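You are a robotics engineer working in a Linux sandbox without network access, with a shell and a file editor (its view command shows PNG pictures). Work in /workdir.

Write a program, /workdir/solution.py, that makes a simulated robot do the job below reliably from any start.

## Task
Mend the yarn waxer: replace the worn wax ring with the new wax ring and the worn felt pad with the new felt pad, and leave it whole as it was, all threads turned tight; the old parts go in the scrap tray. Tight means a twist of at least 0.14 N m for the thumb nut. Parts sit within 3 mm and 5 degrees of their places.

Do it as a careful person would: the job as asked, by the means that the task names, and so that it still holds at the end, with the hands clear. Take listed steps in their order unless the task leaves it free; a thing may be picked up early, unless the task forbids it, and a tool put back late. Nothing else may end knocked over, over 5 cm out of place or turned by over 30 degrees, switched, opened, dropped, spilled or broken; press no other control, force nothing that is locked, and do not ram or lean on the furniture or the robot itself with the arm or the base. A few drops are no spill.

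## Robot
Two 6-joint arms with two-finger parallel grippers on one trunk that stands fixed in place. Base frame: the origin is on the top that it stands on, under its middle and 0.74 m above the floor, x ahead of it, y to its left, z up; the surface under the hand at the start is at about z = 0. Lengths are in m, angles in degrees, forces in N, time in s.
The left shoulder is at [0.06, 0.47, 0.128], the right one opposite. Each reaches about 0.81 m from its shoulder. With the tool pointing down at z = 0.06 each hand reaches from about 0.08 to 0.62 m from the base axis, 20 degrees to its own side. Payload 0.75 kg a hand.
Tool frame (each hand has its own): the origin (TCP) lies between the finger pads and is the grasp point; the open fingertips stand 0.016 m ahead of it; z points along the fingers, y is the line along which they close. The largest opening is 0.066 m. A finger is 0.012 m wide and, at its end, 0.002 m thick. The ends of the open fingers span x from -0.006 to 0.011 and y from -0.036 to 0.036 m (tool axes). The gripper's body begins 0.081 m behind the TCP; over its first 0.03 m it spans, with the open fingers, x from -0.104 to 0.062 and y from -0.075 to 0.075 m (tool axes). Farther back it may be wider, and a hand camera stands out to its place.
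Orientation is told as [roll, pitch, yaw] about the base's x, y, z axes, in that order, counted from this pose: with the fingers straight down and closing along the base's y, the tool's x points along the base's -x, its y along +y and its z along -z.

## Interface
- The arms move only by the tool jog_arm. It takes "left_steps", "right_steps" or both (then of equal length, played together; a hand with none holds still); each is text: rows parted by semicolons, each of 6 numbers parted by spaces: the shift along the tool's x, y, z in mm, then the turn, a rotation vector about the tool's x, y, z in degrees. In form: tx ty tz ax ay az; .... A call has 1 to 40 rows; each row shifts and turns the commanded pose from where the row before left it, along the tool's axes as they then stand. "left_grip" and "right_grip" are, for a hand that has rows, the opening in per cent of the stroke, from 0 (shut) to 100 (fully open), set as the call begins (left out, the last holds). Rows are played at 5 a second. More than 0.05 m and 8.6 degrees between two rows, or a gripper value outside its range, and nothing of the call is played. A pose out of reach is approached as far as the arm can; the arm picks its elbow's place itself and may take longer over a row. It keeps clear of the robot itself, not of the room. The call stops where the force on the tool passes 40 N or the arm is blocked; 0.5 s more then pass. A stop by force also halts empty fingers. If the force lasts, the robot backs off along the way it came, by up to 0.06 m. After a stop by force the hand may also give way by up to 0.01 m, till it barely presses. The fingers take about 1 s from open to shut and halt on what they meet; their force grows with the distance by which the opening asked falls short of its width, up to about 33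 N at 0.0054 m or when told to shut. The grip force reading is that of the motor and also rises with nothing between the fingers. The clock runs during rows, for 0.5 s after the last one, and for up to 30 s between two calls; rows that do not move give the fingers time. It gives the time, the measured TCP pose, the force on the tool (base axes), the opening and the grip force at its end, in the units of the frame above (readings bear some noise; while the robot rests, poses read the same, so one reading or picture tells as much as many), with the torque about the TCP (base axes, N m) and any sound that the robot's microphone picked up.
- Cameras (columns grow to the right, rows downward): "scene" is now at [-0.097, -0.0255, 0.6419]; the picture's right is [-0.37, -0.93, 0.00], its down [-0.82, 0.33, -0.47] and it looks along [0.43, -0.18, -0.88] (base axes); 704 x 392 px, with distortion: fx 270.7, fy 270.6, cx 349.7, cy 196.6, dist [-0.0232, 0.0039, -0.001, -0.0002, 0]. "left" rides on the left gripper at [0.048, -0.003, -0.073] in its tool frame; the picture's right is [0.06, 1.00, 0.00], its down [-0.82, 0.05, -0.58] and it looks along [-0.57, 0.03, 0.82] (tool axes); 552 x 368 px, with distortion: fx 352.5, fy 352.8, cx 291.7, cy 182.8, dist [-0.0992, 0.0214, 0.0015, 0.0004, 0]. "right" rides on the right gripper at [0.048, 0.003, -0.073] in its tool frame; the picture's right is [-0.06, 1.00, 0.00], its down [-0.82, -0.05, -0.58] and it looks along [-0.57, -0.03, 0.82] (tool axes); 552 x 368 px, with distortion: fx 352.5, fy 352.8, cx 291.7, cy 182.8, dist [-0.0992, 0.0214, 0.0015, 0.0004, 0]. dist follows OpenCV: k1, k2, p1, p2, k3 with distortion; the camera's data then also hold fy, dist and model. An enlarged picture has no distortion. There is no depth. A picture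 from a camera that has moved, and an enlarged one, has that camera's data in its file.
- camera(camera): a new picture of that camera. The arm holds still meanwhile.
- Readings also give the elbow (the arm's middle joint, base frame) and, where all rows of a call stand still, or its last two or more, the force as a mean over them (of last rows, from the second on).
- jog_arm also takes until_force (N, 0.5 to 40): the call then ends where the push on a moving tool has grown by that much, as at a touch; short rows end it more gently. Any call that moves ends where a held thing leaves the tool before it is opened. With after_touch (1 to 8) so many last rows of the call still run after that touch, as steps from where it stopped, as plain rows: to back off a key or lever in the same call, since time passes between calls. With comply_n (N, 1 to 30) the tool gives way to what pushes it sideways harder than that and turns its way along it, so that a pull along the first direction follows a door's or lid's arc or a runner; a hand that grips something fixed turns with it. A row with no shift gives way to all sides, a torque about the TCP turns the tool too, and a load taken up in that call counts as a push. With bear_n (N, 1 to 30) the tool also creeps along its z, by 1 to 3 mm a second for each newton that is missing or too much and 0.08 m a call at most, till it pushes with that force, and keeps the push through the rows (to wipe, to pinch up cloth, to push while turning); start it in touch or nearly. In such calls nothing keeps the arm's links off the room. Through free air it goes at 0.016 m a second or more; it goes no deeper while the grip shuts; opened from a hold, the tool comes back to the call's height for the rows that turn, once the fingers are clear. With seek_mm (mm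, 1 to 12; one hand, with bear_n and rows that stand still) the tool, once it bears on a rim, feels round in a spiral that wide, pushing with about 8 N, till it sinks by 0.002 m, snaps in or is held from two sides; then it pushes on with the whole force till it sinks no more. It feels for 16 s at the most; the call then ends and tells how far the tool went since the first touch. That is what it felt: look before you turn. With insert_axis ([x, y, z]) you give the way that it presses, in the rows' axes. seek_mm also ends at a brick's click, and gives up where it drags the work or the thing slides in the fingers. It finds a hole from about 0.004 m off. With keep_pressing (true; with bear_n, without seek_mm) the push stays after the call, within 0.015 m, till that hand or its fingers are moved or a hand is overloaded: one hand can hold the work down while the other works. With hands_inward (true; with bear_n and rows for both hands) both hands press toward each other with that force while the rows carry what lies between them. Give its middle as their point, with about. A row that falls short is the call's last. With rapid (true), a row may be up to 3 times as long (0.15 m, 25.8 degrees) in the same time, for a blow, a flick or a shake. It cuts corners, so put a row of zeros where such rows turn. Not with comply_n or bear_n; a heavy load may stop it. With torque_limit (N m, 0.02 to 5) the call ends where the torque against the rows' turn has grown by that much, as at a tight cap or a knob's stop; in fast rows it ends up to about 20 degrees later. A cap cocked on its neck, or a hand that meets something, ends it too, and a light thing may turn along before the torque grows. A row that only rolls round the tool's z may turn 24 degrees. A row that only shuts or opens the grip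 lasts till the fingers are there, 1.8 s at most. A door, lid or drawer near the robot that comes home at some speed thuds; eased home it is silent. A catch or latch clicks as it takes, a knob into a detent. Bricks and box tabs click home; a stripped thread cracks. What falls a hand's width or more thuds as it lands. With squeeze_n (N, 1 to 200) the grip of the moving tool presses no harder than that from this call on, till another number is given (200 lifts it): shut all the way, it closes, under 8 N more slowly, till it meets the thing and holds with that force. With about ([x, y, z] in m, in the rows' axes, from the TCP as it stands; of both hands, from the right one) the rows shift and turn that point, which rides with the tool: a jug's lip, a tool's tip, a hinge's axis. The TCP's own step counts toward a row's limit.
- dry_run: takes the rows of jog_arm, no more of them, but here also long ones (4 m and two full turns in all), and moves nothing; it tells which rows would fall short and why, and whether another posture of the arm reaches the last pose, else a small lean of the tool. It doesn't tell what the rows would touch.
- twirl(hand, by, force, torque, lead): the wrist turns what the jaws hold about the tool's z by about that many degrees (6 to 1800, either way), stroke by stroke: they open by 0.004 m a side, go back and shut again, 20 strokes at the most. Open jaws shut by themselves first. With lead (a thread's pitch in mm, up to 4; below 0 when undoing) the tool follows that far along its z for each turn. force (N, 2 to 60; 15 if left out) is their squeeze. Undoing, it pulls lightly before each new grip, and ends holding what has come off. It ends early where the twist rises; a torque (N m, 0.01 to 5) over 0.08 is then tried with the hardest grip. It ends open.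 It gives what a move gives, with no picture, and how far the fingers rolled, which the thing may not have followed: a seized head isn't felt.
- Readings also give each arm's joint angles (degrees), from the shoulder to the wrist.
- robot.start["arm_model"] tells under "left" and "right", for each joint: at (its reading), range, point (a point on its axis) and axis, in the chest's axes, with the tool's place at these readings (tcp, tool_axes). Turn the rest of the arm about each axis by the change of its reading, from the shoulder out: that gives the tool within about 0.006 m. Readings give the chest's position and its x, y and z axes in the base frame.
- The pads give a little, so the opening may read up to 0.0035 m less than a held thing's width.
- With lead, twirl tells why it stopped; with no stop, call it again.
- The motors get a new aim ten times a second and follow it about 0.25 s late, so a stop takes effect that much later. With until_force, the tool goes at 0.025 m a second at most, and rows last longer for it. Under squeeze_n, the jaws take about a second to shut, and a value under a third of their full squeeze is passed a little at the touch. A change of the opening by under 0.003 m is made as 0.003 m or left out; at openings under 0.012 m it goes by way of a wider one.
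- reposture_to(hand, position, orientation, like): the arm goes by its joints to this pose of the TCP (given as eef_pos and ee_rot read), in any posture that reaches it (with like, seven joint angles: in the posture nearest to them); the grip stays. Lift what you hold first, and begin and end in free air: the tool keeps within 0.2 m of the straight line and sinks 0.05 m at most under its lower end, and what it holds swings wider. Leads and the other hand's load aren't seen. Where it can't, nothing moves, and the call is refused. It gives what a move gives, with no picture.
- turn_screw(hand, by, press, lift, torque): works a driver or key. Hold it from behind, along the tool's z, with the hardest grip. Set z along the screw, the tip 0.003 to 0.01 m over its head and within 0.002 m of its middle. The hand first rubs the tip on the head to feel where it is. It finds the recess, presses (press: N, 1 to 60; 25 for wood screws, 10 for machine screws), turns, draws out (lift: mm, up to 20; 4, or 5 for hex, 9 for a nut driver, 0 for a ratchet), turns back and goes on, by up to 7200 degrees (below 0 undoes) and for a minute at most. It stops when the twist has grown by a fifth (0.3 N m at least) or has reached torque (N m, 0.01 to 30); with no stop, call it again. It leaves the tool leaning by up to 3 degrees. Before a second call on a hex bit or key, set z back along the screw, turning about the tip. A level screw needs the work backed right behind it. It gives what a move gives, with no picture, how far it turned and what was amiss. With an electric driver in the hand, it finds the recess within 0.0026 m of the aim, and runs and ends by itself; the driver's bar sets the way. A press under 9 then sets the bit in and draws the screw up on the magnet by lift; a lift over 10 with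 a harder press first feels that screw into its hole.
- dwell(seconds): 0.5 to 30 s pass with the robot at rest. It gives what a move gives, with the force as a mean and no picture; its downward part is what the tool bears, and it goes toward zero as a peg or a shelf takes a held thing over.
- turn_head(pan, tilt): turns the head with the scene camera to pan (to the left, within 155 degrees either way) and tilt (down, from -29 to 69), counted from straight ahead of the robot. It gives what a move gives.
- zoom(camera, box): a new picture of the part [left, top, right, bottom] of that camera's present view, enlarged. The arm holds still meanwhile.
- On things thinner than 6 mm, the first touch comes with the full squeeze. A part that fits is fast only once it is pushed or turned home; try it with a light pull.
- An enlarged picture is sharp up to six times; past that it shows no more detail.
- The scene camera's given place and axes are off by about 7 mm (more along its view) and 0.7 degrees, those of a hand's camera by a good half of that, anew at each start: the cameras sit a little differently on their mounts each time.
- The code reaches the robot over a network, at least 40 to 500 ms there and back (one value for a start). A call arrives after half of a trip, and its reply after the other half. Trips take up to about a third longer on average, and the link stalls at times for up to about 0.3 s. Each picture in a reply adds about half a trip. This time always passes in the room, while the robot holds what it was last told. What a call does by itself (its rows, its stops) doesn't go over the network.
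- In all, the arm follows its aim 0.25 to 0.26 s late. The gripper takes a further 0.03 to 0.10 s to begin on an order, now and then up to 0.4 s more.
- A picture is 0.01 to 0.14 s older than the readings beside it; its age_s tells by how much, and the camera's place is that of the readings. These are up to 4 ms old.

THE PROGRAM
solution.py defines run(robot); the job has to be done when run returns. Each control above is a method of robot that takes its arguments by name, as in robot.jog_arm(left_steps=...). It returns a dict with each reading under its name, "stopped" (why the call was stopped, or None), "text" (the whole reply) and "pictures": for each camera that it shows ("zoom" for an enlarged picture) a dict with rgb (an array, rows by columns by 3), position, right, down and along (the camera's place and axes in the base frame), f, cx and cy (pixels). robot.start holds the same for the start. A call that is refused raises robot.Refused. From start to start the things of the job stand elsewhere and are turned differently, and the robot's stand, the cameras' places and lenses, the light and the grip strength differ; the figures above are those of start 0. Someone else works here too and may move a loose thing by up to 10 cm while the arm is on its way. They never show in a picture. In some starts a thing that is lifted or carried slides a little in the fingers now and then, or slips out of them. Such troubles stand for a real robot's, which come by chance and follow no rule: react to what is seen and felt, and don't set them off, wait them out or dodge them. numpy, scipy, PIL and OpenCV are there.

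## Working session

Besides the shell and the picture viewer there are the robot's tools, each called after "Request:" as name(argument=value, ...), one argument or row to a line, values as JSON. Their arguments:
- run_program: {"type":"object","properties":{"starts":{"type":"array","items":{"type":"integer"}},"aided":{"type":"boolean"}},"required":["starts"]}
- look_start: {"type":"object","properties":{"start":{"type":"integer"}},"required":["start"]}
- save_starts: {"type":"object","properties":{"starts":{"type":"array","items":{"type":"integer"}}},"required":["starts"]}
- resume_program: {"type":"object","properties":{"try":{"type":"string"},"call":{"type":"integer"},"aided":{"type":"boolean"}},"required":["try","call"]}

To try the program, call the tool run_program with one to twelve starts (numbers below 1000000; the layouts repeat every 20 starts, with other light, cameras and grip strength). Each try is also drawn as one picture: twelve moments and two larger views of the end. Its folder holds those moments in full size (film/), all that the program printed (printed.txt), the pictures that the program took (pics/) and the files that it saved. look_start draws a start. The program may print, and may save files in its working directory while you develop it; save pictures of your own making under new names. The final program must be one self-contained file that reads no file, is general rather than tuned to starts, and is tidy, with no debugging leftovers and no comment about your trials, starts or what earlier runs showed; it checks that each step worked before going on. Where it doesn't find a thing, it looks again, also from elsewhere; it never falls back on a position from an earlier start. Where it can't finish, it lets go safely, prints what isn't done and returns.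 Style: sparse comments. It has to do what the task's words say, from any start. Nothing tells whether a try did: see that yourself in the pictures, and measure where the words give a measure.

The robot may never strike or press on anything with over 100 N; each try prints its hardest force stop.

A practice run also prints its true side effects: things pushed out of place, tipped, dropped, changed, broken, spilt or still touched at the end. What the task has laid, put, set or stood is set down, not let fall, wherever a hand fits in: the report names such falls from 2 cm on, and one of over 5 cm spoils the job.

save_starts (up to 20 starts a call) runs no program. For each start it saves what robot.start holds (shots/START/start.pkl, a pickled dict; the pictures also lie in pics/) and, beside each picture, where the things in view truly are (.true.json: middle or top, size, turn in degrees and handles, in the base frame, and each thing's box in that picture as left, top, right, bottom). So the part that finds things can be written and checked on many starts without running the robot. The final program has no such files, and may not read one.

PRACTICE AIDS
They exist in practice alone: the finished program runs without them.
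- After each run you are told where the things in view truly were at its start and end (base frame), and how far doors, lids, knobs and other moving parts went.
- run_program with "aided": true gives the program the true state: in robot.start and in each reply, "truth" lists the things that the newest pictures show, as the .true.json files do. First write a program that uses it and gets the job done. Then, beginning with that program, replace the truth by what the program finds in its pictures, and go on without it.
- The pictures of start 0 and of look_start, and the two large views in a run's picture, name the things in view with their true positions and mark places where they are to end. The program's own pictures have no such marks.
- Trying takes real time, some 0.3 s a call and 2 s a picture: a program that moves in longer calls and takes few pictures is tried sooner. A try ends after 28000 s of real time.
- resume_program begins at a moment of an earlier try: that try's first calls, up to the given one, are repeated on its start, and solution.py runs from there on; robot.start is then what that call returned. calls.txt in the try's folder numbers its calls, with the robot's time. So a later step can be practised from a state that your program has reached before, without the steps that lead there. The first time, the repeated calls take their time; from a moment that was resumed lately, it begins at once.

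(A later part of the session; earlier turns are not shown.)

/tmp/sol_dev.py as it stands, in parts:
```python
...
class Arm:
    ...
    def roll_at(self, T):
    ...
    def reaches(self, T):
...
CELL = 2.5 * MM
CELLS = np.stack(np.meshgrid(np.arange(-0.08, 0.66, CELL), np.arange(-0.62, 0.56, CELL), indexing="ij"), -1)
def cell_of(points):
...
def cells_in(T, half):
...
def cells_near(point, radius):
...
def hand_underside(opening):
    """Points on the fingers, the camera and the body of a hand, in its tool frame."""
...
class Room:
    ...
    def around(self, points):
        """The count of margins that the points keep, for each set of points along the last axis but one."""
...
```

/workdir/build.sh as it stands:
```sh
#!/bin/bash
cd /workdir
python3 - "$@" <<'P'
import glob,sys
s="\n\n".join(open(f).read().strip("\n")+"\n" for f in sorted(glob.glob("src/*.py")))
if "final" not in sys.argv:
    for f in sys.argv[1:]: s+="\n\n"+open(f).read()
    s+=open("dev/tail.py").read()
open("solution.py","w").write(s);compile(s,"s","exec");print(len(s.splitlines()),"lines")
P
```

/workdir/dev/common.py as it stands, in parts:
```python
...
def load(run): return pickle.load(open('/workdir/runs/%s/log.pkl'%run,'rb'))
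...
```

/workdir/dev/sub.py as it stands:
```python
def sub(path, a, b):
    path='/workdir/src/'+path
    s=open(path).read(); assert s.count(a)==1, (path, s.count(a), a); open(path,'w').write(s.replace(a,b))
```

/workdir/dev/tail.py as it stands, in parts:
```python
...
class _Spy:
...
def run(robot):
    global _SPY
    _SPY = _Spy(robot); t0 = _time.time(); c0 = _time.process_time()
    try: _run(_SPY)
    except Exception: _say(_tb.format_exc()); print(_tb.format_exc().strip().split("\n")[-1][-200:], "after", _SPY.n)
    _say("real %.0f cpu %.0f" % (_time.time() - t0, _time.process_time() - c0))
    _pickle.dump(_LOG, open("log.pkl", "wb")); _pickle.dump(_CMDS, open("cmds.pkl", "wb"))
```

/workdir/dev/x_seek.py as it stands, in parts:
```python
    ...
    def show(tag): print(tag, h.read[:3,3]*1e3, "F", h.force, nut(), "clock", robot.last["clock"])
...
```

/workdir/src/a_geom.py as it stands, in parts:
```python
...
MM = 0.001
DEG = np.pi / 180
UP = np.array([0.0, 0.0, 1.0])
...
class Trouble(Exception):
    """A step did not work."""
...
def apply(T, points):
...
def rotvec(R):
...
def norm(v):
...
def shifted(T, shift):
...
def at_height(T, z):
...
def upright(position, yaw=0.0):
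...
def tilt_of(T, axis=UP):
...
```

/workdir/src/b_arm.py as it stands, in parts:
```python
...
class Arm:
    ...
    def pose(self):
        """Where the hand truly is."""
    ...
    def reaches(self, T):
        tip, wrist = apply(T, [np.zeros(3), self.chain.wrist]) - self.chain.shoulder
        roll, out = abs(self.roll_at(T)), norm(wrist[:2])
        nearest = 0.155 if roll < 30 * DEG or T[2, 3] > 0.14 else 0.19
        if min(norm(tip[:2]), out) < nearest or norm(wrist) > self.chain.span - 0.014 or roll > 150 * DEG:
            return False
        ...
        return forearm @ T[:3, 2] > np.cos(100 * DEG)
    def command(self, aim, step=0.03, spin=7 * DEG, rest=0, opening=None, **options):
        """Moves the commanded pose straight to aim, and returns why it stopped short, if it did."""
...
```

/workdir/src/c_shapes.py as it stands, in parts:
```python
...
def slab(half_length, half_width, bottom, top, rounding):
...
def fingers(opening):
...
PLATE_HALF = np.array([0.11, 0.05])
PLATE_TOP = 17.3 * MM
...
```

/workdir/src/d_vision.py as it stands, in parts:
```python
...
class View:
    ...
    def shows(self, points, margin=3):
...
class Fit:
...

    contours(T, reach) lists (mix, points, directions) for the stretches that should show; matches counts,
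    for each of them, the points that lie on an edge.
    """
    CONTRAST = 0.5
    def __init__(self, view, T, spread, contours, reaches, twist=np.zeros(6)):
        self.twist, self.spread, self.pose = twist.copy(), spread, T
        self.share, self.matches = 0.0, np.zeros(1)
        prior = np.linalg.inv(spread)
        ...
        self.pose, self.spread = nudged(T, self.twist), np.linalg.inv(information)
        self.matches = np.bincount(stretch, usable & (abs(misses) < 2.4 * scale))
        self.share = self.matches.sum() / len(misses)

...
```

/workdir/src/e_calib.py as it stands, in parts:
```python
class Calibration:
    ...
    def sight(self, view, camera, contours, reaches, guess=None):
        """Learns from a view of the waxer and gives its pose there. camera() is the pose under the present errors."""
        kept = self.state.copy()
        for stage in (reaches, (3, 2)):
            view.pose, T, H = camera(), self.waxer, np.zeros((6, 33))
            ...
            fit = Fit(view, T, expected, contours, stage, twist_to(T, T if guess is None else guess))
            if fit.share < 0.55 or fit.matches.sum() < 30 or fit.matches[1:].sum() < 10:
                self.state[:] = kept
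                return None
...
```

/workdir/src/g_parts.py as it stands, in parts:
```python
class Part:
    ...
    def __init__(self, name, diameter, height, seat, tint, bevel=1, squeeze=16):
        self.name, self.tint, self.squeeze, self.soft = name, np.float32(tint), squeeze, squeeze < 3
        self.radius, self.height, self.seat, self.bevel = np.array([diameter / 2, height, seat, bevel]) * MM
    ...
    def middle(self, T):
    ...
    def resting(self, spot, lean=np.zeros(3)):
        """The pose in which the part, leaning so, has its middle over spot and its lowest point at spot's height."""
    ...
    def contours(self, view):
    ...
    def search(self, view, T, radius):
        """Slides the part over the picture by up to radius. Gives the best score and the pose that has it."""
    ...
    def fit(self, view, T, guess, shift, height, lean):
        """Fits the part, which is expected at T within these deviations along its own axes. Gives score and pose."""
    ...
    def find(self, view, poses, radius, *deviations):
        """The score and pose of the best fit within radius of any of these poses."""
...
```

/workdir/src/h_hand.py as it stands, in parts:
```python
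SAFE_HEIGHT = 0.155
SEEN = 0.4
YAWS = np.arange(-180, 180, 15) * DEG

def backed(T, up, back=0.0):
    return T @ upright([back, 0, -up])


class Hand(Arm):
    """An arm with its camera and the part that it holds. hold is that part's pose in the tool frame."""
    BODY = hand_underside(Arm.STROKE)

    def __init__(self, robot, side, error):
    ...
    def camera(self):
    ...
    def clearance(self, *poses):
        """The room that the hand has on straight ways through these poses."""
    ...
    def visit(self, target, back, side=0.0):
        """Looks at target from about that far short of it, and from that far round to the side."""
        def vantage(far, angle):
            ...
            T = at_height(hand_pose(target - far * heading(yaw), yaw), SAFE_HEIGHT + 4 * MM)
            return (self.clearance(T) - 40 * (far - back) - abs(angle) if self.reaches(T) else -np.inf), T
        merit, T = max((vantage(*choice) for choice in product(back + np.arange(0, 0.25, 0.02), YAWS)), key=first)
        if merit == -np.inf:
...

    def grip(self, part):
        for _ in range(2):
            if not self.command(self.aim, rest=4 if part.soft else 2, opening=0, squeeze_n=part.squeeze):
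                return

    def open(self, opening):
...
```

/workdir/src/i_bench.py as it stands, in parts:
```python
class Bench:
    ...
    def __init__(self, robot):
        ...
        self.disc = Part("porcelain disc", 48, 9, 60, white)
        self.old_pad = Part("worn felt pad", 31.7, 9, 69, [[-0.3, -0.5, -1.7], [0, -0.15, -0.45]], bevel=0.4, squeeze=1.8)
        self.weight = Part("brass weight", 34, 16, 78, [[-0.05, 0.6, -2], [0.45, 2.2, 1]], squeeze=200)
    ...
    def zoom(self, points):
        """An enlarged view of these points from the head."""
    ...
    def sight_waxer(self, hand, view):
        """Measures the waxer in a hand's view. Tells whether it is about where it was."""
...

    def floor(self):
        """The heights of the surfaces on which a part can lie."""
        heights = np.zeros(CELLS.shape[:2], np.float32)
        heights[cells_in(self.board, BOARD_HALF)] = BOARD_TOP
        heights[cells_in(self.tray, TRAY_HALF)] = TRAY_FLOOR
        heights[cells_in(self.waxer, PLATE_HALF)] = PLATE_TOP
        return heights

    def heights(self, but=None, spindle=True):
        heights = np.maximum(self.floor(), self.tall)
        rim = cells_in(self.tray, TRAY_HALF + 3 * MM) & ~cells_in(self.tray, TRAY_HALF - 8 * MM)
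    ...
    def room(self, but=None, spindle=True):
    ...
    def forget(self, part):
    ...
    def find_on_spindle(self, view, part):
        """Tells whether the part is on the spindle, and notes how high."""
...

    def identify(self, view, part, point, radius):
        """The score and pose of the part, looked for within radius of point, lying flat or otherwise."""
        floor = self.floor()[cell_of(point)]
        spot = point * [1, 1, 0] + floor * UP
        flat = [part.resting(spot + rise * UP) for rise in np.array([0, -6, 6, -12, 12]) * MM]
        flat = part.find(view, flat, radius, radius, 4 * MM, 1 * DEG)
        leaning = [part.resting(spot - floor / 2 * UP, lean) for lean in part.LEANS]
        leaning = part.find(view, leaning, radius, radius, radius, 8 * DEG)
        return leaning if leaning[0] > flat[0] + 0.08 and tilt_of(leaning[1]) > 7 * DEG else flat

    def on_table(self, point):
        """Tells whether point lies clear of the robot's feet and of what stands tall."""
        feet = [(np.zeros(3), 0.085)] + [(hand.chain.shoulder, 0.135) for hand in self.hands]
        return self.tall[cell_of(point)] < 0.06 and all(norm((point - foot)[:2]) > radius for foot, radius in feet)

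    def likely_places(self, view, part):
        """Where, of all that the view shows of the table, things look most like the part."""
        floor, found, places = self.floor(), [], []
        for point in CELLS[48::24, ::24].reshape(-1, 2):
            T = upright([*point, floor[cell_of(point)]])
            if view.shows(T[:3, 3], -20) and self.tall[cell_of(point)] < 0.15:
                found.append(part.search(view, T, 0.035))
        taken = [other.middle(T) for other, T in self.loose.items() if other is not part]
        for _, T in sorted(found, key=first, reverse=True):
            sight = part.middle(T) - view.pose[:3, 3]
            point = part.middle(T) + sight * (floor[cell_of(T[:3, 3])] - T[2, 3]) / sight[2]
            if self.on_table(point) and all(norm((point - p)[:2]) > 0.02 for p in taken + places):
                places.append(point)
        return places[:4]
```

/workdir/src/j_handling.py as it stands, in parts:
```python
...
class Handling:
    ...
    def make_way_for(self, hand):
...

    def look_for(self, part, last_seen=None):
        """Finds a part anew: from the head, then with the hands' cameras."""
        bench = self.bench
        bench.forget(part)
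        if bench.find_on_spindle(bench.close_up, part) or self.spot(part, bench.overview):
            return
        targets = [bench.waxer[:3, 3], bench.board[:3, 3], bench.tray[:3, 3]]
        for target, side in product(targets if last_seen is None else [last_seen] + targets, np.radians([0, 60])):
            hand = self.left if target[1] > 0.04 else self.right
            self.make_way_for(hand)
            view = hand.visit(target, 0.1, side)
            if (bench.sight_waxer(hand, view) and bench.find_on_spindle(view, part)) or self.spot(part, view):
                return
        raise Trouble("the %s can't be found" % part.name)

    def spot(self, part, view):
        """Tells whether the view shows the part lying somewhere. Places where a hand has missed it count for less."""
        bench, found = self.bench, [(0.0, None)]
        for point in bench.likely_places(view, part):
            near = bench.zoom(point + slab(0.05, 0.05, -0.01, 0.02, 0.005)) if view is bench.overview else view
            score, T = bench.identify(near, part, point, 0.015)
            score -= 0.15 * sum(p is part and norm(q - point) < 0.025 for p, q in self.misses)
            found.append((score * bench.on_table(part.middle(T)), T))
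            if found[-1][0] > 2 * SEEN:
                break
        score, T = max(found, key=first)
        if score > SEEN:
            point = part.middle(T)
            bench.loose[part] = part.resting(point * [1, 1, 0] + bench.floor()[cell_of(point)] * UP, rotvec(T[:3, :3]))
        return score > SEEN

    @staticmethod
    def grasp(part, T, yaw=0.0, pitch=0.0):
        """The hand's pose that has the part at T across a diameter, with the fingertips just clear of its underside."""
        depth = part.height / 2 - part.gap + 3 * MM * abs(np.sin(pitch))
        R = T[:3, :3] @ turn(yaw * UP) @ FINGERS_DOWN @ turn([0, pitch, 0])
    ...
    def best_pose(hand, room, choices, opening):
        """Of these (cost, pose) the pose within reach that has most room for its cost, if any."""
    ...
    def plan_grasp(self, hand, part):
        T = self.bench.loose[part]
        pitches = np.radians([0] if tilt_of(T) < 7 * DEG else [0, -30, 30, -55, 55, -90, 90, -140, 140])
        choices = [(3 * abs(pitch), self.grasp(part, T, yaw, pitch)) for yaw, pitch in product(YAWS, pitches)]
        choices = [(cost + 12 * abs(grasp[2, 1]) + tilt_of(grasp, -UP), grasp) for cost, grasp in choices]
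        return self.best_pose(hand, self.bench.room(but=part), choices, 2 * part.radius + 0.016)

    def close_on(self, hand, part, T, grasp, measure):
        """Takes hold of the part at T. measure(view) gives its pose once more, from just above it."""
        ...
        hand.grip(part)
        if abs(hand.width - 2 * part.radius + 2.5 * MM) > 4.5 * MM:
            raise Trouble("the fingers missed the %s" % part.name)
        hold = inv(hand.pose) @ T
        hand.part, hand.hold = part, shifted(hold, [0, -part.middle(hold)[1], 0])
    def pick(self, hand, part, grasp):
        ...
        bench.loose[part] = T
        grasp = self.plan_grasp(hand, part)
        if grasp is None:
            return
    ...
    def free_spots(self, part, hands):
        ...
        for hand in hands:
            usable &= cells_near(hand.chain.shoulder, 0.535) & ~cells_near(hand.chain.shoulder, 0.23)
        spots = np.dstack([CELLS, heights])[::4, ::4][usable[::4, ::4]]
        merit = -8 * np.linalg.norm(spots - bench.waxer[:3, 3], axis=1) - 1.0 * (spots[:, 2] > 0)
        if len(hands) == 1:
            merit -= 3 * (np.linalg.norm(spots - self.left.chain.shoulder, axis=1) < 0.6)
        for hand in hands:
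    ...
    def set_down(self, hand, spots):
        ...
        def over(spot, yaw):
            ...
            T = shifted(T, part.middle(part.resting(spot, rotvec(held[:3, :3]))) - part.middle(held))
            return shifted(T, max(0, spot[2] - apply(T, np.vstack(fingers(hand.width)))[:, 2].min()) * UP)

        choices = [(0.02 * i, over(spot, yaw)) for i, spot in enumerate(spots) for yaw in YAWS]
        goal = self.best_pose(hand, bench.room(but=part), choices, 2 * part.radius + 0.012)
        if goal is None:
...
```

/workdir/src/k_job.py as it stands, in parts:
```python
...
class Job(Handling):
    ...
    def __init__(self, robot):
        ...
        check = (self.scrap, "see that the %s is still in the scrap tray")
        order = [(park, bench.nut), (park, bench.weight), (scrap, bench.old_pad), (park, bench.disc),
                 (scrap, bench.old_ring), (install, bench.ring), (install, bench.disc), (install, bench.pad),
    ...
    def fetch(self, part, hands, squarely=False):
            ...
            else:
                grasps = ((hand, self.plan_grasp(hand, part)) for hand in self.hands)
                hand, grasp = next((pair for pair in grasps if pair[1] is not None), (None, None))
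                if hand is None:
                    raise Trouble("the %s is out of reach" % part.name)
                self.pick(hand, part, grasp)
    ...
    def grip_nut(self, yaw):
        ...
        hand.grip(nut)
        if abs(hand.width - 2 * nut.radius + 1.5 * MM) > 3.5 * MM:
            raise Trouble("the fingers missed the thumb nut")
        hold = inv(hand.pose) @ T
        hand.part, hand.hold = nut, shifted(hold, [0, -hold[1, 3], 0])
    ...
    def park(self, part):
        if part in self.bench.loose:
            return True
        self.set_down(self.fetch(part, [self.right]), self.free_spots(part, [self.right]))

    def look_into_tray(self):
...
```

```bash
cd /workdir && cp -r src old/src_ctx_b && cat > /tmp/e.py <<'E'
exec(open('/workdir/dev/sub.py').read())

# waxer sighting while a held part hides the discs
sub('d_vision.py', '''    contours(T, reach) lists (mix, points, directions) for the stretches that should show; matches counts,
    for each of them, the points that lie on an edge.
''', '''    contours(T, reach) lists (mix, points, directions) for the stretches that should show. Of each stretch,
    shown counts the points in view and matches those that lie on an edge.
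''')
sub('d_vision.py', "self.share, self.matches = 0.0, np.zeros(1)", "self.share, self.shown, self.matches = 0.0, np.zeros(1), np.zeros(1)")
sub('d_vision.py', "        self.matches = np.bincount(stretch, usable & (abs(misses) < 2.4 * scale))\n",
    "        self.shown, self.matches = np.bincount(stretch), np.bincount(stretch, usable & (abs(misses) < 2.4 * scale))\n")
sub('e_calib.py', "        kept = self.state.copy()\n", "        kept, expected_here = self.state.copy(), guess is None\n")
sub('e_calib.py', "            if fit.share < 0.55 or fit.matches.sum() < 30 or fit.matches[1:].sum() < 10:\n",
 "            on_discs = min(10, fit.shown[1:].sum() / 2) if expected_here and fit.share > 0.8 else 10\n"
 "            if fit.share < 0.55 or fit.matches.sum() < 24 or fit.matches[1:].sum() < on_discs:\n")

# reach: the hand's body, not its tip, has to stay off the shoulder
sub('b_arm.py', "tip, wrist = apply(T, [np.zeros(3), self.chain.wrist]) - self.chain.shoulder", "palm, wrist = apply(T, [-0.07 * UP, self.chain.wrist]) - self.chain.shoulder")
sub('b_arm.py', "min(norm(tip[:2]), out)", "min(norm(palm[:2]), out)")

# felt grips
sub('g_parts.py', "self.name, self.tint, self.squeeze, self.soft = name, np.float32(tint), squeeze, squeeze < 3", "self.name, self.tint, self.squeeze, self.soft = name, np.float32(tint), squeeze, squeeze < 5")
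sub('i_bench.py', "[0, -0.15, -0.45]], bevel=0.4, squeeze=1.8)", "[0, -0.15, -0.45]], bevel=0.4, squeeze=3.5)")
sub('h_hand.py', '''    def grip(self, part):
        for _ in range(2):
            if not self.command(self.aim, rest=4 if part.soft else 2, opening=0, squeeze_n=part.squeeze):
                return
''', '''    def shut(self, squeeze):
        for _ in range(2):
            if not self.command(self.aim, rest=4 if squeeze < 8 else 2, opening=0, squeeze_n=squeeze):
                return

    def grip(self, part):
        """Shuts the fingers on the part. Felt has to give a little, but not so much that its hole closes."""
        for attempt, share in enumerate((1, 1.15, 0.95, 1.3, 1.6)):
            if attempt:
                self.open(2 * part.radius + (6 + attempt) * MM)
            self.shut(share * part.squeeze)
            dent = 2 * part.radius - self.width
            if not part.soft or 1.7 * MM < dent < part.squeeze * (2.1 + attempt / 2) * MM:
                break
        if not -2 * MM < dent < (11 if part.soft else 6) * MM:
            raise Trouble("the fingers missed the %s" % part.name)
''')
sub('j_handling.py', '''        if abs(hand.width - 2 * part.radius + 2.5 * MM) > 4.5 * MM:
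            raise Trouble("the fingers missed the %s" % part.name)
''', '')
sub('k_job.py', '''        if abs(hand.width - 2 * nut.radius + 1.5 * MM) > 3.5 * MM:
            raise Trouble("the fingers missed the thumb nut")
''', '')

# the worn felt rides off on the disc
sub('k_job.py', "order = [(park, bench.nut), (park, bench.weight), (scrap, bench.old_pad), (park, bench.disc),", "order = [(park, bench.nut), (park, bench.weight), (park, bench.disc), (scrap, bench.old_pad),")
sub('k_job.py', '''        if part in self.bench.loose:
            return True
        self.set_down(self.fetch(part, [self.right]), self.free_spots(part, [self.right]))
''', '''        """Sets a part aside. The worn felt would clamp the spindle in a grip, so it rides off on the disc."""
        bench = self.bench
        if part not in bench.loose:
            self.set_down(self.fetch(part, [self.right]), self.free_spots(part, [self.right]))
        if part is bench.disc:
            bench.forget(bench.old_pad)
            bench.loose[bench.old_pad] = shifted(bench.loose[part], part.height * UP)
        return True
''')
sub('i_bench.py', '''    def floor(self):
        """The heights of the surfaces on which a part can lie."""
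''', '''    def floor(self, part=None):
        """The heights of the surfaces on which a part can lie."""
''')
sub('i_bench.py', '''        heights[cells_in(self.waxer, PLATE_HALF)] = PLATE_TOP
        return heights
''', '''        heights[cells_in(self.waxer, PLATE_HALF)] = PLATE_TOP
        if part is self.old_pad and self.disc in self.loose:
            heights[cells_near(self.loose[self.disc][:3, 3], self.disc.radius)] += self.disc.height
        return heights
''')
s=open('src/i_bench.py').read()
s=s[:s.index('    def identify(')]+'''    def identify(self, view, part, point, radius):
        """The score and pose of the part, looked for within radius of point, lying flat or otherwise."""
        floor, spot = self.floor(part), point * [1, 1, 0]
        levels = np.unique(floor[cells_near(point, radius + 0.01)])
        flat = [part.resting(spot + (level + rise) * UP) for level in levels for rise in (0, -5 * MM, 5 * MM)]
        flat = part.find(view, flat, radius, radius, 4 * MM, 1 * DEG)
        leaning = [part.resting(spot + floor[cell_of(point)] / 2 * UP, lean) for lean in part.LEANS]
        leaning = part.find(view, leaning, radius, radius, radius, 8 * DEG)
        score, T = leaning if leaning[0] > flat[0] + 0.08 and tilt_of(leaning[1]) > 7 * DEG else flat
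        lowest = apply(T, part.solid)[:, 2].min()
        afloat = max(0, levels[0] - lowest - 9 * MM, lowest - levels[-1] - 9 * MM)
        return score - 50 * afloat, T

    def vacant(self, part, point):
        """Tells whether the part could lie at point: clear of the robot's feet, what stands tall and other parts."""
        taken = [(np.zeros(3), 0.065)] + [(hand.chain.shoulder, 0.125) for hand in self.hands]
        taken += [(other.middle(T), 0.02) for other, T in self.loose.items()
                  if other is not part and (part, other) != (self.old_pad, self.disc)]
        return self.tall[cell_of(point)] < 0.06 and all(norm((point - p)[:2]) > radius for p, radius in taken)

    def likely_places(self, view, part):
        """Where, of all that the view shows of the table, things look most like the part."""
        floor, found, places = self.floor(part), [], []
        for point in CELLS[24::24, ::24].reshape(-1, 2):
            T = upright([*point, floor[cell_of(point)]])
            if view.shows(T[:3, 3], -20) and self.tall[cell_of(point)] < 0.15:
                found.append(part.search(view, T, 0.035))
        for _, T in sorted(found, key=first, reverse=True):
            sight = part.middle(T) - view.pose[:3, 3]
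            point = part.middle(T) + sight * (floor[cell_of(T[:3, 3])] - T[2, 3]) / sight[2]
            if self.vacant(part, point) and all(norm((point - p)[:2]) > 0.02 for p in places):
                places.append(point)
        return places[:5]
'''
open('src/i_bench.py','w').write(s)

s=open('src/j_handling.py').read()
a,b=s.index('    def look_for('),s.index('    @staticmethod\n    def grasp(')
s=s[:a]+'''    def look_for(self, part, last_seen=None):
        """Finds a part anew: from the head, then with the hands' cameras as long as there is doubt."""
        bench = self.bench
        bench.forget(part)
        if bench.find_on_spindle(bench.close_up, part):
            return
        score, T = self.spot(part, bench.overview)
        targets = [T[:3, 3]] * int(score > SEEN) + [last_seen] + [U[:3, 3] for U in (bench.waxer, bench.board, bench.tray)]
        for side, target in product(np.radians([0, 60]), [target for target in targets if target is not None]):
            if score > SURE:
                break
            hand = self.left if target[1] > 0.04 else self.right
            self.make_way_for(hand)
            view = hand.visit(target, 0.1, side)
            if bench.sight_waxer(hand, view) and bench.find_on_spindle(view, part):
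                return
            score, T = max((score, T), self.spot(part, view), key=first)
        if score < SEEN:
            raise Trouble("the %s can't be found" % part.name)
        point = part.middle(T)
        bench.loose[part] = part.resting(point * [1, 1, 0] + bench.floor(part)[cell_of(point)] * UP, rotvec(T[:3, :3]))

    def spot(self, part, view):
        """The score and pose of what is most like the part in a view. Where a hand has missed it counts for less."""
        bench, found = self.bench, [(0.0, np.eye(4))]
        for point in bench.likely_places(view, part):
            near = bench.zoom(point + slab(0.05, 0.05, -0.01, 0.02, 0.005)) if view is bench.overview else view
            score, T = bench.identify(near, part, point, 0.015)
            score -= 0.15 * sum(p is part and norm(q - point) < 0.025 for p, q in self.misses)
            found.append((score * bench.vacant(part, part.middle(T)), T))
            if found[-1][0] > 2 * SEEN:
                break
        return max(found, key=first)

'''+s[b:]
open('src/j_handling.py','w').write(s)
sub('h_hand.py', "SEEN = 0.4\n", "SEEN, SURE = 0.4, 0.65\n")

sub('j_handling.py', '''        pitches = np.radians([0] if tilt_of(T) < 7 * DEG else [0, -30, 30, -55, 55, -90, 90, -140, 140])
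        choices = [(3 * abs(pitch), self.grasp(part, T, yaw, pitch)) for yaw, pitch in product(YAWS, pitches)]
        choices = [(cost + 12 * abs(grasp[2, 1]) + tilt_of(grasp, -UP), grasp) for cost, grasp in choices]
        return self.best_pose(hand, self.bench.room(but=part), choices, 2 * part.radius + 0.016)
''', '''        pitches = np.radians([0, -30, 30] + [-55, 55, -90, 90, -140, 140] * (tilt_of(T) > 7 * DEG))
        floor, choices = apply(T, part.solid)[:, 2].min(), []
        for yaw, pitch in product(YAWS, pitches):
            grasp = lifted_clear(self.grasp(part, T, yaw, pitch), 2 * part.radius, floor + 1.5 * MM)
            choices.append((5 * min(abs(pitch), 0.6) + abs(pitch) + 12 * abs(grasp[2, 1]) + tilt_of(grasp, -UP), grasp))
        return self.best_pose(hand, self.bench.room(but=part), choices, 2 * part.radius + 0.016)
''')
sub('j_handling.py', "            return shifted(T, max(0, spot[2] - apply(T, np.vstack(fingers(hand.width)))[:, 2].min()) * UP)\n", "            return lifted_clear(T, hand.width, spot[2])\n")
sub('h_hand.py', '''    return T @ upright([back, 0, -up])
''', '''    return T @ upright([back, 0, -up])


def lifted_clear(T, opening, floor):
    """The hand's pose T, raised as far as it takes to keep the fingers off the floor."""
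    return shifted(T, max(0, floor - apply(T, np.vstack(fingers(opening)))[:, 2].min()) * UP)
''')
E
python3 /tmp/e.py && sed -n 60,110p src/j_handling.py
```

```text
        bench.loose[part] = part.resting(point * [1, 1, 0] + bench.floor(part)[cell_of(point)] * UP, rotvec(T[:3, :3]))

    def spot(self, part, view):
        """The score and pose of what is most like the part in a view. Where a hand has missed it counts for less."""
        bench, found = self.bench, [(0.0, np.eye(4))]
        for point in bench.likely_places(view, part):
            near = bench.zoom(point + slab(0.05, 0.05, -0.01, 0.02, 0.005)) if view is bench.overview else view
            score, T = bench.identify(near, part, point, 0.015)
            score -= 0.15 * sum(p is part and norm(q - point) < 0.025 for p, q in self.misses)
            found.append((score * bench.vacant(part, part.middle(T)), T))
            if found[-1][0] > 2 * SEEN:
                break
        return max(found, key=first)

    @staticmethod
    def grasp(part, T, yaw=0.0, pitch=0.0):
        """The hand's pose that has the part at T across a diameter, with the fingertips just clear of its underside."""
        depth = part.height / 2 - part.gap + 3 * MM * abs(np.sin(pitch))
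        R = T[:3, :3] @ turn(yaw * UP) @ FINGERS_DOWN @ turn([0, pitch, 0])
        return pose(R, part.middle(T) - R @ [TIP_MIDDLE, 0, TIPS - depth])

    @staticmethod
    def best_pose(hand, room, choices, opening):
        """Of these (cost, pose) the pose within reach that has most room for its cost, if any."""
        points = hand_underside(opening)
        usable = [(room.around(apply(T, points)) - 0.6 * abs(hand.roll_at(T)) - cost, T) for cost, T in choices
                  if tilt_of(T, -UP) < 46 * DEG and all(map(hand.reaches, (T, at_height(T, SAFE_HEIGHT))))]
        return max(usable, key=first)[1] if usable else None

    def plan_grasp(self, hand, part):
        T = self.bench.loose[part]
        pitches = np.radians([0, -30, 30] + [-55, 55, -90, 90, -140, 140] * (tilt_of(T) > 7 * DEG))
        floor, choices = apply(T, part.solid)[:, 2].min(), []
        for yaw, pitch in product(YAWS, pitches):
            grasp = lifted_clear(self.grasp(part, T, yaw, pitch), 2 * part.radius, floor + 1.5 * MM)
            choices.append((5 * min(abs(pitch), 0.6) + abs(pitch) + 12 * abs(grasp[2, 1]) + tilt_of(grasp, -UP), grasp))
        return self.best_pose(hand, self.bench.room(but=part), choices, 2 * part.radius + 0.016)

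    def close_on(self, hand, part, T, grasp, measure):
        """Takes hold of the part at T. measure(view) gives its pose once more, from just above it."""
        hold = inv(grasp) @ T
        clear = TIPS - apply(hold, part.solid)[:, 2].min() + 4 * MM
        hand.go(backed(grasp, clear + 8 * MM), opening=2 * part.radius + 0.016)
        T = measure(hand.look())
        grasp = T @ inv(hold)
        if hand.glide(grasp, -grasp[:3, 2], (clear, 5 * MM, 0)) and norm(twist_to(hand.pose, grasp)[:3]) > 2.5 * MM:
            raise Trouble("the fingers met something beside the %s" % part.name)
        hand.settle(grasp, 1.6 * MM)
        hand.grip(part)
        hold = inv(hand.pose) @ T
        hand.part, hand.hold = part, shifted(hold, [0, -part.middle(hold)[1], 0])
```

```bash
cd /workdir && cat > /tmp/e.py <<'E'
exec(open('/workdir/dev/sub.py').read())
s=open('src/j_handling.py').read()
a,b=s.index('    @staticmethod\n    def best_pose('),s.index('    def close_on(')
s=s[:a]+'''    @staticmethod
    def best_pose(hand, room, choices, opening):
        """Of these (cost, pose) the merit and the pose of the one within reach that has most room for its cost."""
        points, found = hand_underside(opening), [(-np.inf, None)]
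        for cost, T in choices:
            if tilt_of(T, -UP) < 46 * DEG and hand.reaches(T) and hand.reaches(at_height(T, SAFE_HEIGHT)):
                found.append(((room.around(apply(T, points)) or -5) - 0.6 * abs(hand.roll_at(T)) - cost, T))
        return max(found, key=first)

    def plan_grasp(self, hand, part):
        """The merit and the pose of the best grasp: square to the part where there is room, else leaning."""
        T, choices = self.bench.loose[part], []
        floor = apply(T, part.solid)[:, 2].min()
        pitches = [0, -30, 30, -42, 42] + [-55, 55, -90, 90, -140, 140] * (tilt_of(T) > 7 * DEG)
        for yaw, pitch in product(YAWS, np.radians(pitches)):
            grasp = lifted_clear(self.grasp(part, T, yaw, pitch), 2 * part.radius, floor + 1.5 * MM)
            cost = 2 * bool(pitch) + 3 * abs(pitch) + 12 * abs(grasp[2, 1]) + tilt_of(grasp, -UP)
            choices.append((cost, grasp))
        return self.best_pose(hand, self.bench.room(but=part), choices, 2 * part.radius + 0.016)

'''+s[b:]
open('src/j_handling.py','w').write(s)
sub('j_handling.py', "        grasp = self.plan_grasp(hand, part)\n", "        _, grasp = self.plan_grasp(hand, part)\n")
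sub('j_handling.py', "        goal = self.best_pose(hand,", "        _, goal = self.best_pose(hand,")
sub('k_job.py', '''                grasps = ((hand, self.plan_grasp(hand, part)) for hand in self.hands)
                hand, grasp = next((pair for pair in grasps if pair[1] is not None), (None, None))
                if hand is None:
''', '''                plans = [(*self.plan_grasp(hand, part), hand) for hand in self.hands]
                _, grasp, hand = max(plans, key=lambda p: p[0] + 2 * (p[2] is self.right) + 1.5 * (p[2] in hands))
                if grasp is None:
''')
sub('h_hand.py', '''            return (self.clearance(T) - 40 * (far - back) - abs(angle) if self.reaches(T) else -np.inf), T
''', '''            cost = 40 * (far - back) + abs(angle) + 40 * max(0, abs(T[1, 3]) - 0.5)
            return (self.clearance(T) - cost if self.reaches(T) else -np.inf), T
''')
sub('j_handling.py', '''        if len(hands) == 1:
''', '''        open_air = cv2.distanceTransform(np.uint8(bench.heights(spindle=False) < 0.1), cv2.DIST_L2, 3) * CELL
        merit += 12 * np.minimum(open_air[cell_of(spots)], 0.16)
        if len(hands) == 1:
''')
E
python3 /tmp/e.py && cat dev/load.py && cat > dev/reach.py <<'E'
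exec(open('/workdir/dev/common.py').read())
run=sys.argv[1]
e=[e for e in load(run) if e['kind']=='survey' and e['ok']][-1]
st=pickle.load(open('/workdir/shots/0/start.pkl','rb'))
class Rb: start=st
J=Job(Rb); b=J.bench
b.waxer,b.tray,b.board,b.wood,b.tall=e['T'],e['tray'],e['board'],e['wood'],e['tall']
part=b.ring; R=b.room(); b.room=lambda **k:R; fl=b.floor(); H=b.heights()
for x in np.arange(0.52,-0.07,-0.03):
    row=''
    for y in np.arange(0.42,-0.6,-0.03):
        p=np.array([x,y,0]); p[2]=fl[cell_of(p)]
        if H[cells_near(p,0.019)].max()>p[2]+0.013: row+='  . '; continue
        b.loose={part:upright(p)}
        m,g,h=max([(*J.plan_grasp(h,part),h) for h in J.hands],key=lambda q:q[0]+3.5*(q[2] is J.right))
        row+='  X ' if g is None else ' %s%d%s'%(h.side[0],R.around(apply(g,hand_underside(.054))),' /|'[int(tilt_of(g,-UP)>.1)+int(tilt_of(g,-UP)>.6)])
    print('%5.2f'%x,row)
E
./build.sh && time python3 dev/reach.py 039_start15
```

```text
import pickle,sys,glob,json,os,time
sys.path.insert(0,'/workdir/dev')
from mont import mont
for _f in sorted(glob.glob('/workdir/src/*.py')): exec(compile(open(_f).read(),_f,'exec'))
np.set_printoptions(precision=2,suppress=True,linewidth=190)
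def readpose(r,side):
    return pose(Rotation.from_euler("xyz", r[side + "_ee_rot"], degrees=True).as_matrix()@FINGERS_DOWN,r[side+"_eef_pos"])
def bgr(v): return np.ascontiguousarray(np.clip(v.rgb-5,0,255).astype(np.uint8)[...,::-1])
def dots(im,uv,c=(255,0,255),r=0):
    for u in uv.reshape(-1,2):
        if np.all(abs(u)<3000): cv2.circle(im,tuple(np.int32(u.round())),r,c,-1)
1727 lines
 0.52  l6  l6  l6  l6  l6  l6  l6  l6  l6  l6/ l6/ l6/ l6| l6|  .   .   .   .   .   .   .   .   .   .   .   .   .   .   .   .   .  r5| r6/ r6 
 0.49  l6  l6  l6  l6  l6  l6  l6  l6  l6  l6  l6/ l6/ l6| l6|  .   .   .   .   .   .   .   .   .   .   .   .   .   .   .   .   .  r6/ r3  r6 
 0.46  l6  l6  l6  l6  l6  l6  l6  l6  l6  l6  l6  l6/ l6/ l6|  .   .   .   .   .   .   .   .   .   .   .   .   .   .   .   .  r4/ r6/ r6  r6 
 0.43  l6  l6  l6  l6  l6  l6  l6  l6  l6  l6  l6  l6  l6/ l6|  .   .   .   .   .   .   .   .   .   .   .   .   .   .   .   .  r6/ r3  r6  r6 
 0.40  l6  l6  l6  l6  l6  l6  l6  l6  l6  l6  l6  l6  r5/ r4/  .   .   .   .   .   .   .   .   .  r3/ r4| r4/ r5| r5/ r6/ r6/ r6/ r6  r6  r6 
 0.37  l6  l6  l6  l6  l6  l6  l6  l6  l6  l6  l6  l6  l6  r6/ r6/ r6/ r6/ r6/ r6/ r6/ r6/ r6/ r6/ r6/ r6/ r6/ r3  r3  r4  r5  r6  r6  r6  r6 
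 0.34  l6  l6  l6  l6  l6  l6  l6  l6  l6  l0  l0  l1  l3  l3  r4  r5  r5  r5  r6  r6  r6  r6  r6  r6  r6  r6  r6  r6  r6  r6  r6  r6  r6  r6 
 0.31  l6  l6  l6  l6  l6  l6  l6  l3  l6  l6  l6  l6  l6  l6  r6  r6  r6  r4  r4  r4  r6  r6  r6  r6  r6  r6  r6  r6  r5  r4   .   .   .  r6 
 0.28  l6  l6  l6  l6  l6  l6  l6  l3  l6  l6  l6  l6  l6  r6  r6  r5  r6  r4  r4   .  r2  r4  r6  r6  r6  r6   .   .   .   .   .   .   .  r6 
 0.25  l6  l6  l6  l6  l6  l6  l6  l1  l6  l6  l6  l6  l6  r6  r6  r5  r5   .   .  r5|  .  r4/ r6/ r6  r6  r6   .   .  r1  r5  r4   .   .  r6 
 0.22  l5  l6  l6  l6  l6  l6  l6  l0  l6  l6  l6  l6  l6  r6  r0  r6   .   .   .  l3/  .  r6/  .  r3  r6  r6  r4   .  r2/ r3  r3  r0   .  r4 
 0.19  l6/ l6/ l5  l6  l6  l6  l6  l0  l6  l6  l6  l6  r6  r6  r0  r6  r4  r6/ r3/  .   .   .  r5/  .  r5  r6  r1   .  r0/  .   .   .   .  r2 
 0.16   X  l3/ l6/ l5  l6  l6  l6  l6  l6  l6  l6  l6  r6  r6  r1  r6  r5  r4/  .   .   .   .   .  r6/  .  r4  r0/  .   .   .   .   .  r0/ r4/
 0.13   .   X  l4/ l2  l6  l6  l6  l6  l6  l6  l6  l6  r6  r6  r2  r6  r6  r3  r5/  .  r4/ r2/  .   .   .  r2  r1/  X   .   .   .   .   .  r0/
 0.10   .   .   X  l6/ l6  l6  l6  l6  l4  l3  l2  l0  r0  r3  r1  r3  r3  r6  r3  r5/  .  r6/  .   .  r4  r0/  X   .   .   .   .   .   .   X 
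 0.07   .   .   X  l6/ l5  l6  l6  l6  l6  l6  l6  r5/ r3/  .   .   .  r6| r3  r6  r6  r5  r3   .  r3  r4  r5/  X   .   .   .   .   .   .   . 
 0.04   .   .   X  l5/ l5  l6  l6  l6  l6  l6  l6  l6|  .   .   .   .   .  r6| r4  r6  r6  r6  r6  r6  r5  r5/  X   .   .   .   .   .   .   . 
 0.01   .   .   X  l6/ l6  l6  l6  l6  l6  l6  l3  l6|  .   .   .   .   .  r6| r3  r6  r6  r6  r6  r6  r6  r6/  X   .   .   .   .   .   .   X 
-0.02   .   X  l5/ l3  l6  l6  l6  l6  l6  l6  l6  l6|  .   .   .   .   .  r6| r6  r6  r6  r6  r6  r6  r6  r3  r5/  X   .   .   .   .   X  r3/
-0.05   X  l5/ l2  l6  l6  l6  l6  l6  l6  l6  l6  l3  l4/  .   .   .  r4/ r3  r6  r6  r6  r6  r6  r6  r6  r6  r2  r5/  X   X   X   X  r4/ r6/
real	0m16.358s
user	0m16.283s
sys	0m0.156s
```

```bash
cd /workdir && sed -i 's/~cells_near(hand.chain.shoulder, 0.23)/~cells_near(hand.chain.shoulder, 0.25)/' src/j_handling.py && cat > dev/x_mid.py <<'E'
_gb = Job.get_bearings
def _gb2(self):
    b = self.bench
    b.stack = {b.lower_disc: b.lower_disc.seat}
    _gb(self)
    for p in (b.disc, b.weight, b.nut, b.old_ring, b.old_pad): self.look_for(p)
    self.steps = self.steps[5:8]
Job.get_bearings = _gb2
E
./build.sh dev/x_mid.py
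```

```text
1737 lines
```

Request:
resume_program(
  try="runs/039_start15",
  call=298,
  aided=true,
)

```text
start 15: the program ran to its end; ended at 462 s after 0 calls; force stops 0; side effects: none; picture: runs/040_start15/film.png
truly, at the start (base frame, m): yarn waxer middle [0.186, -0.174, 0.054], turned -129.0 degrees; porcelain disc middle [0.186, -0.174, 0.039], turned -129.0 degrees; wax ring middle [0.185, 0.125, 0.02], turned 125.0 degrees; porcelain disc middle [0.186, -0.174, 0.064], turned -129.0 degrees; felt pad middle [0.242, 0.077, 0.017], turned 105.0 degrees; brass weight middle [0.186, -0.174, 0.086], turned -129.0 degrees; thumb nut middle [0.186, -0.174, 0.105], turned -129.0 degrees; worn felt pad middle [0.186, -0.174, 0.073], turned -129.0 degrees; scrap tray top [0.234, -0.452, 0.004], turned -80.0 degrees; leaflet middle [0.501, -0.214, 0.133], turned -87.0 degrees; scrap tray middle [0.234, -0.452, 0.011], turned -80.0 degrees
truly, at the end (base frame, m): yarn waxer middle [0.186, -0.175, 0.054], turned -129.0 degrees; porcelain disc middle [0.186, -0.175, 0.04], turned -130.0 degrees; wax ring middle [0.056, -0.058, 0.008], turned 113.0 degrees; porcelain disc middle [0.232, -0.307, 0.005], turned -151.0 degrees; felt pad middle [0.242, 0.077, 0.017], turned 105.0 degrees; thumb nut middle [0.062, -0.168, 0.01], turned -160.0 degrees; worn wax ring middle [0.227, -0.434, 0.012], turned 179.0 degrees; worn felt pad middle [0.24, -0.481, 0.009], turned 157.0 degrees; scrap tray top [0.233, -0.459, 0.004], turned -80.0 degrees; waxer parts board middle [0.225, 0.107, 0.006], turned -97.0 degrees; leaflet middle [0.501, -0.214, 0.133], turned -87.0 degrees
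KeyError: 'left' after 0
```

```bash
cd /workdir && head -20 dev/x_seek.py; tail -5 runs/040_start15/log.txt
```

```text
def run(robot):
    h = Arm(robot, "right", np.zeros(12))
    def nut(): return [t["centre"] for t in robot.last["truth"] if t["name"] == "thumb nut"]
    def show(tag): print(tag, h.read[:3,3]*1e3, "F", h.force, nut(), "clock", robot.last["clock"])
    show("start") if hasattr(robot, "last") else None
    s = h.command(h.aim, rest=2, bear_n=5, seek_mm=3); show(s)
    print(robot.last["text"][:900])
    h.command(h.aim, rest=2); show("rest")
    self.told_mount = self.mount = inv(self.read) @ View(robot.start["pictures"][side]).pose
                                                         ~~~~~~~~~~~~~~~~~~~~~~~^^^^^^
KeyError: 'left'

real 0 cpu 0
```

```bash
cd /workdir && python3 - <<'E'
s=open('dev/tail.py').read()
s=s.replace('''    _SPY = _Spy(robot); t0''','''    _SPY = _Spy(robot)
    for side in ("left", "right"):
        if side not in _SPY.start["pictures"]:
            _SPY.start = dict(_SPY.start, pictures=dict(_SPY.start["pictures"], **robot.camera(camera=side)["pictures"]))
    t0''')
open('dev/tail.py','w').write(s)
E
./build.sh dev/x_mid.py
```

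```text
1741 lines
```

Request:
resume_program(
  try="runs/039_start15",
  call=298,
  aided=true,
)

```text
start 15: the program ran to its end; ended at 718 s after 175 calls; force stops 0; side effects: none; picture: runs/041_start15/film.png
truly, at the start (base frame, m): yarn waxer middle [0.186, -0.174, 0.054], turned -129.0 degrees; porcelain disc middle [0.186, -0.174, 0.039], turned -129.0 degrees; wax ring middle [0.185, 0.125, 0.02], turned 125.0 degrees; porcelain disc middle [0.186, -0.174, 0.064], turned -129.0 degrees; felt pad middle [0.242, 0.077, 0.017], turned 105.0 degrees; brass weight middle [0.186, -0.174, 0.086], turned -129.0 degrees; thumb nut middle [0.186, -0.174, 0.105], turned -129.0 degrees; worn felt pad middle [0.186, -0.174, 0.073], turned -129.0 degrees; scrap tray top [0.234, -0.452, 0.004], turned -80.0 degrees; leaflet middle [0.501, -0.214, 0.133], turned -87.0 degrees; scrap tray middle [0.234, -0.452, 0.011], turned -80.0 degrees
truly, at the end (base frame, m): yarn waxer middle [0.186, -0.175, 0.054], turned -129.0 degrees; porcelain disc middle [0.186, -0.175, 0.04], turned -129.0 degrees; porcelain disc middle [0.186, -0.175, 0.065], turned -128.0 degrees; felt pad middle [0.186, -0.175, 0.074], turned 43.0 degrees; brass weight middle [0.272, -0.266, 0.008], turned -158.0 degrees; thumb nut middle [0.062, -0.168, 0.01], turned -160.0 degrees; worn wax ring middle [0.227, -0.434, 0.012], turned 179.0 degrees; worn felt pad middle [0.24, -0.481, 0.009], turned 157.0 degrees; scrap tray top [0.233, -0.459, 0.004], turned -80.0 degrees; scrap tray middle [0.233, -0.459, 0.011], turned -80.0 degrees; leaflet middle [0.501, -0.214, 0.133], turned -87.0 degrees; waxer parts board middle [0.225, 0.107, 0.006], turned -97.0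 degrees
```

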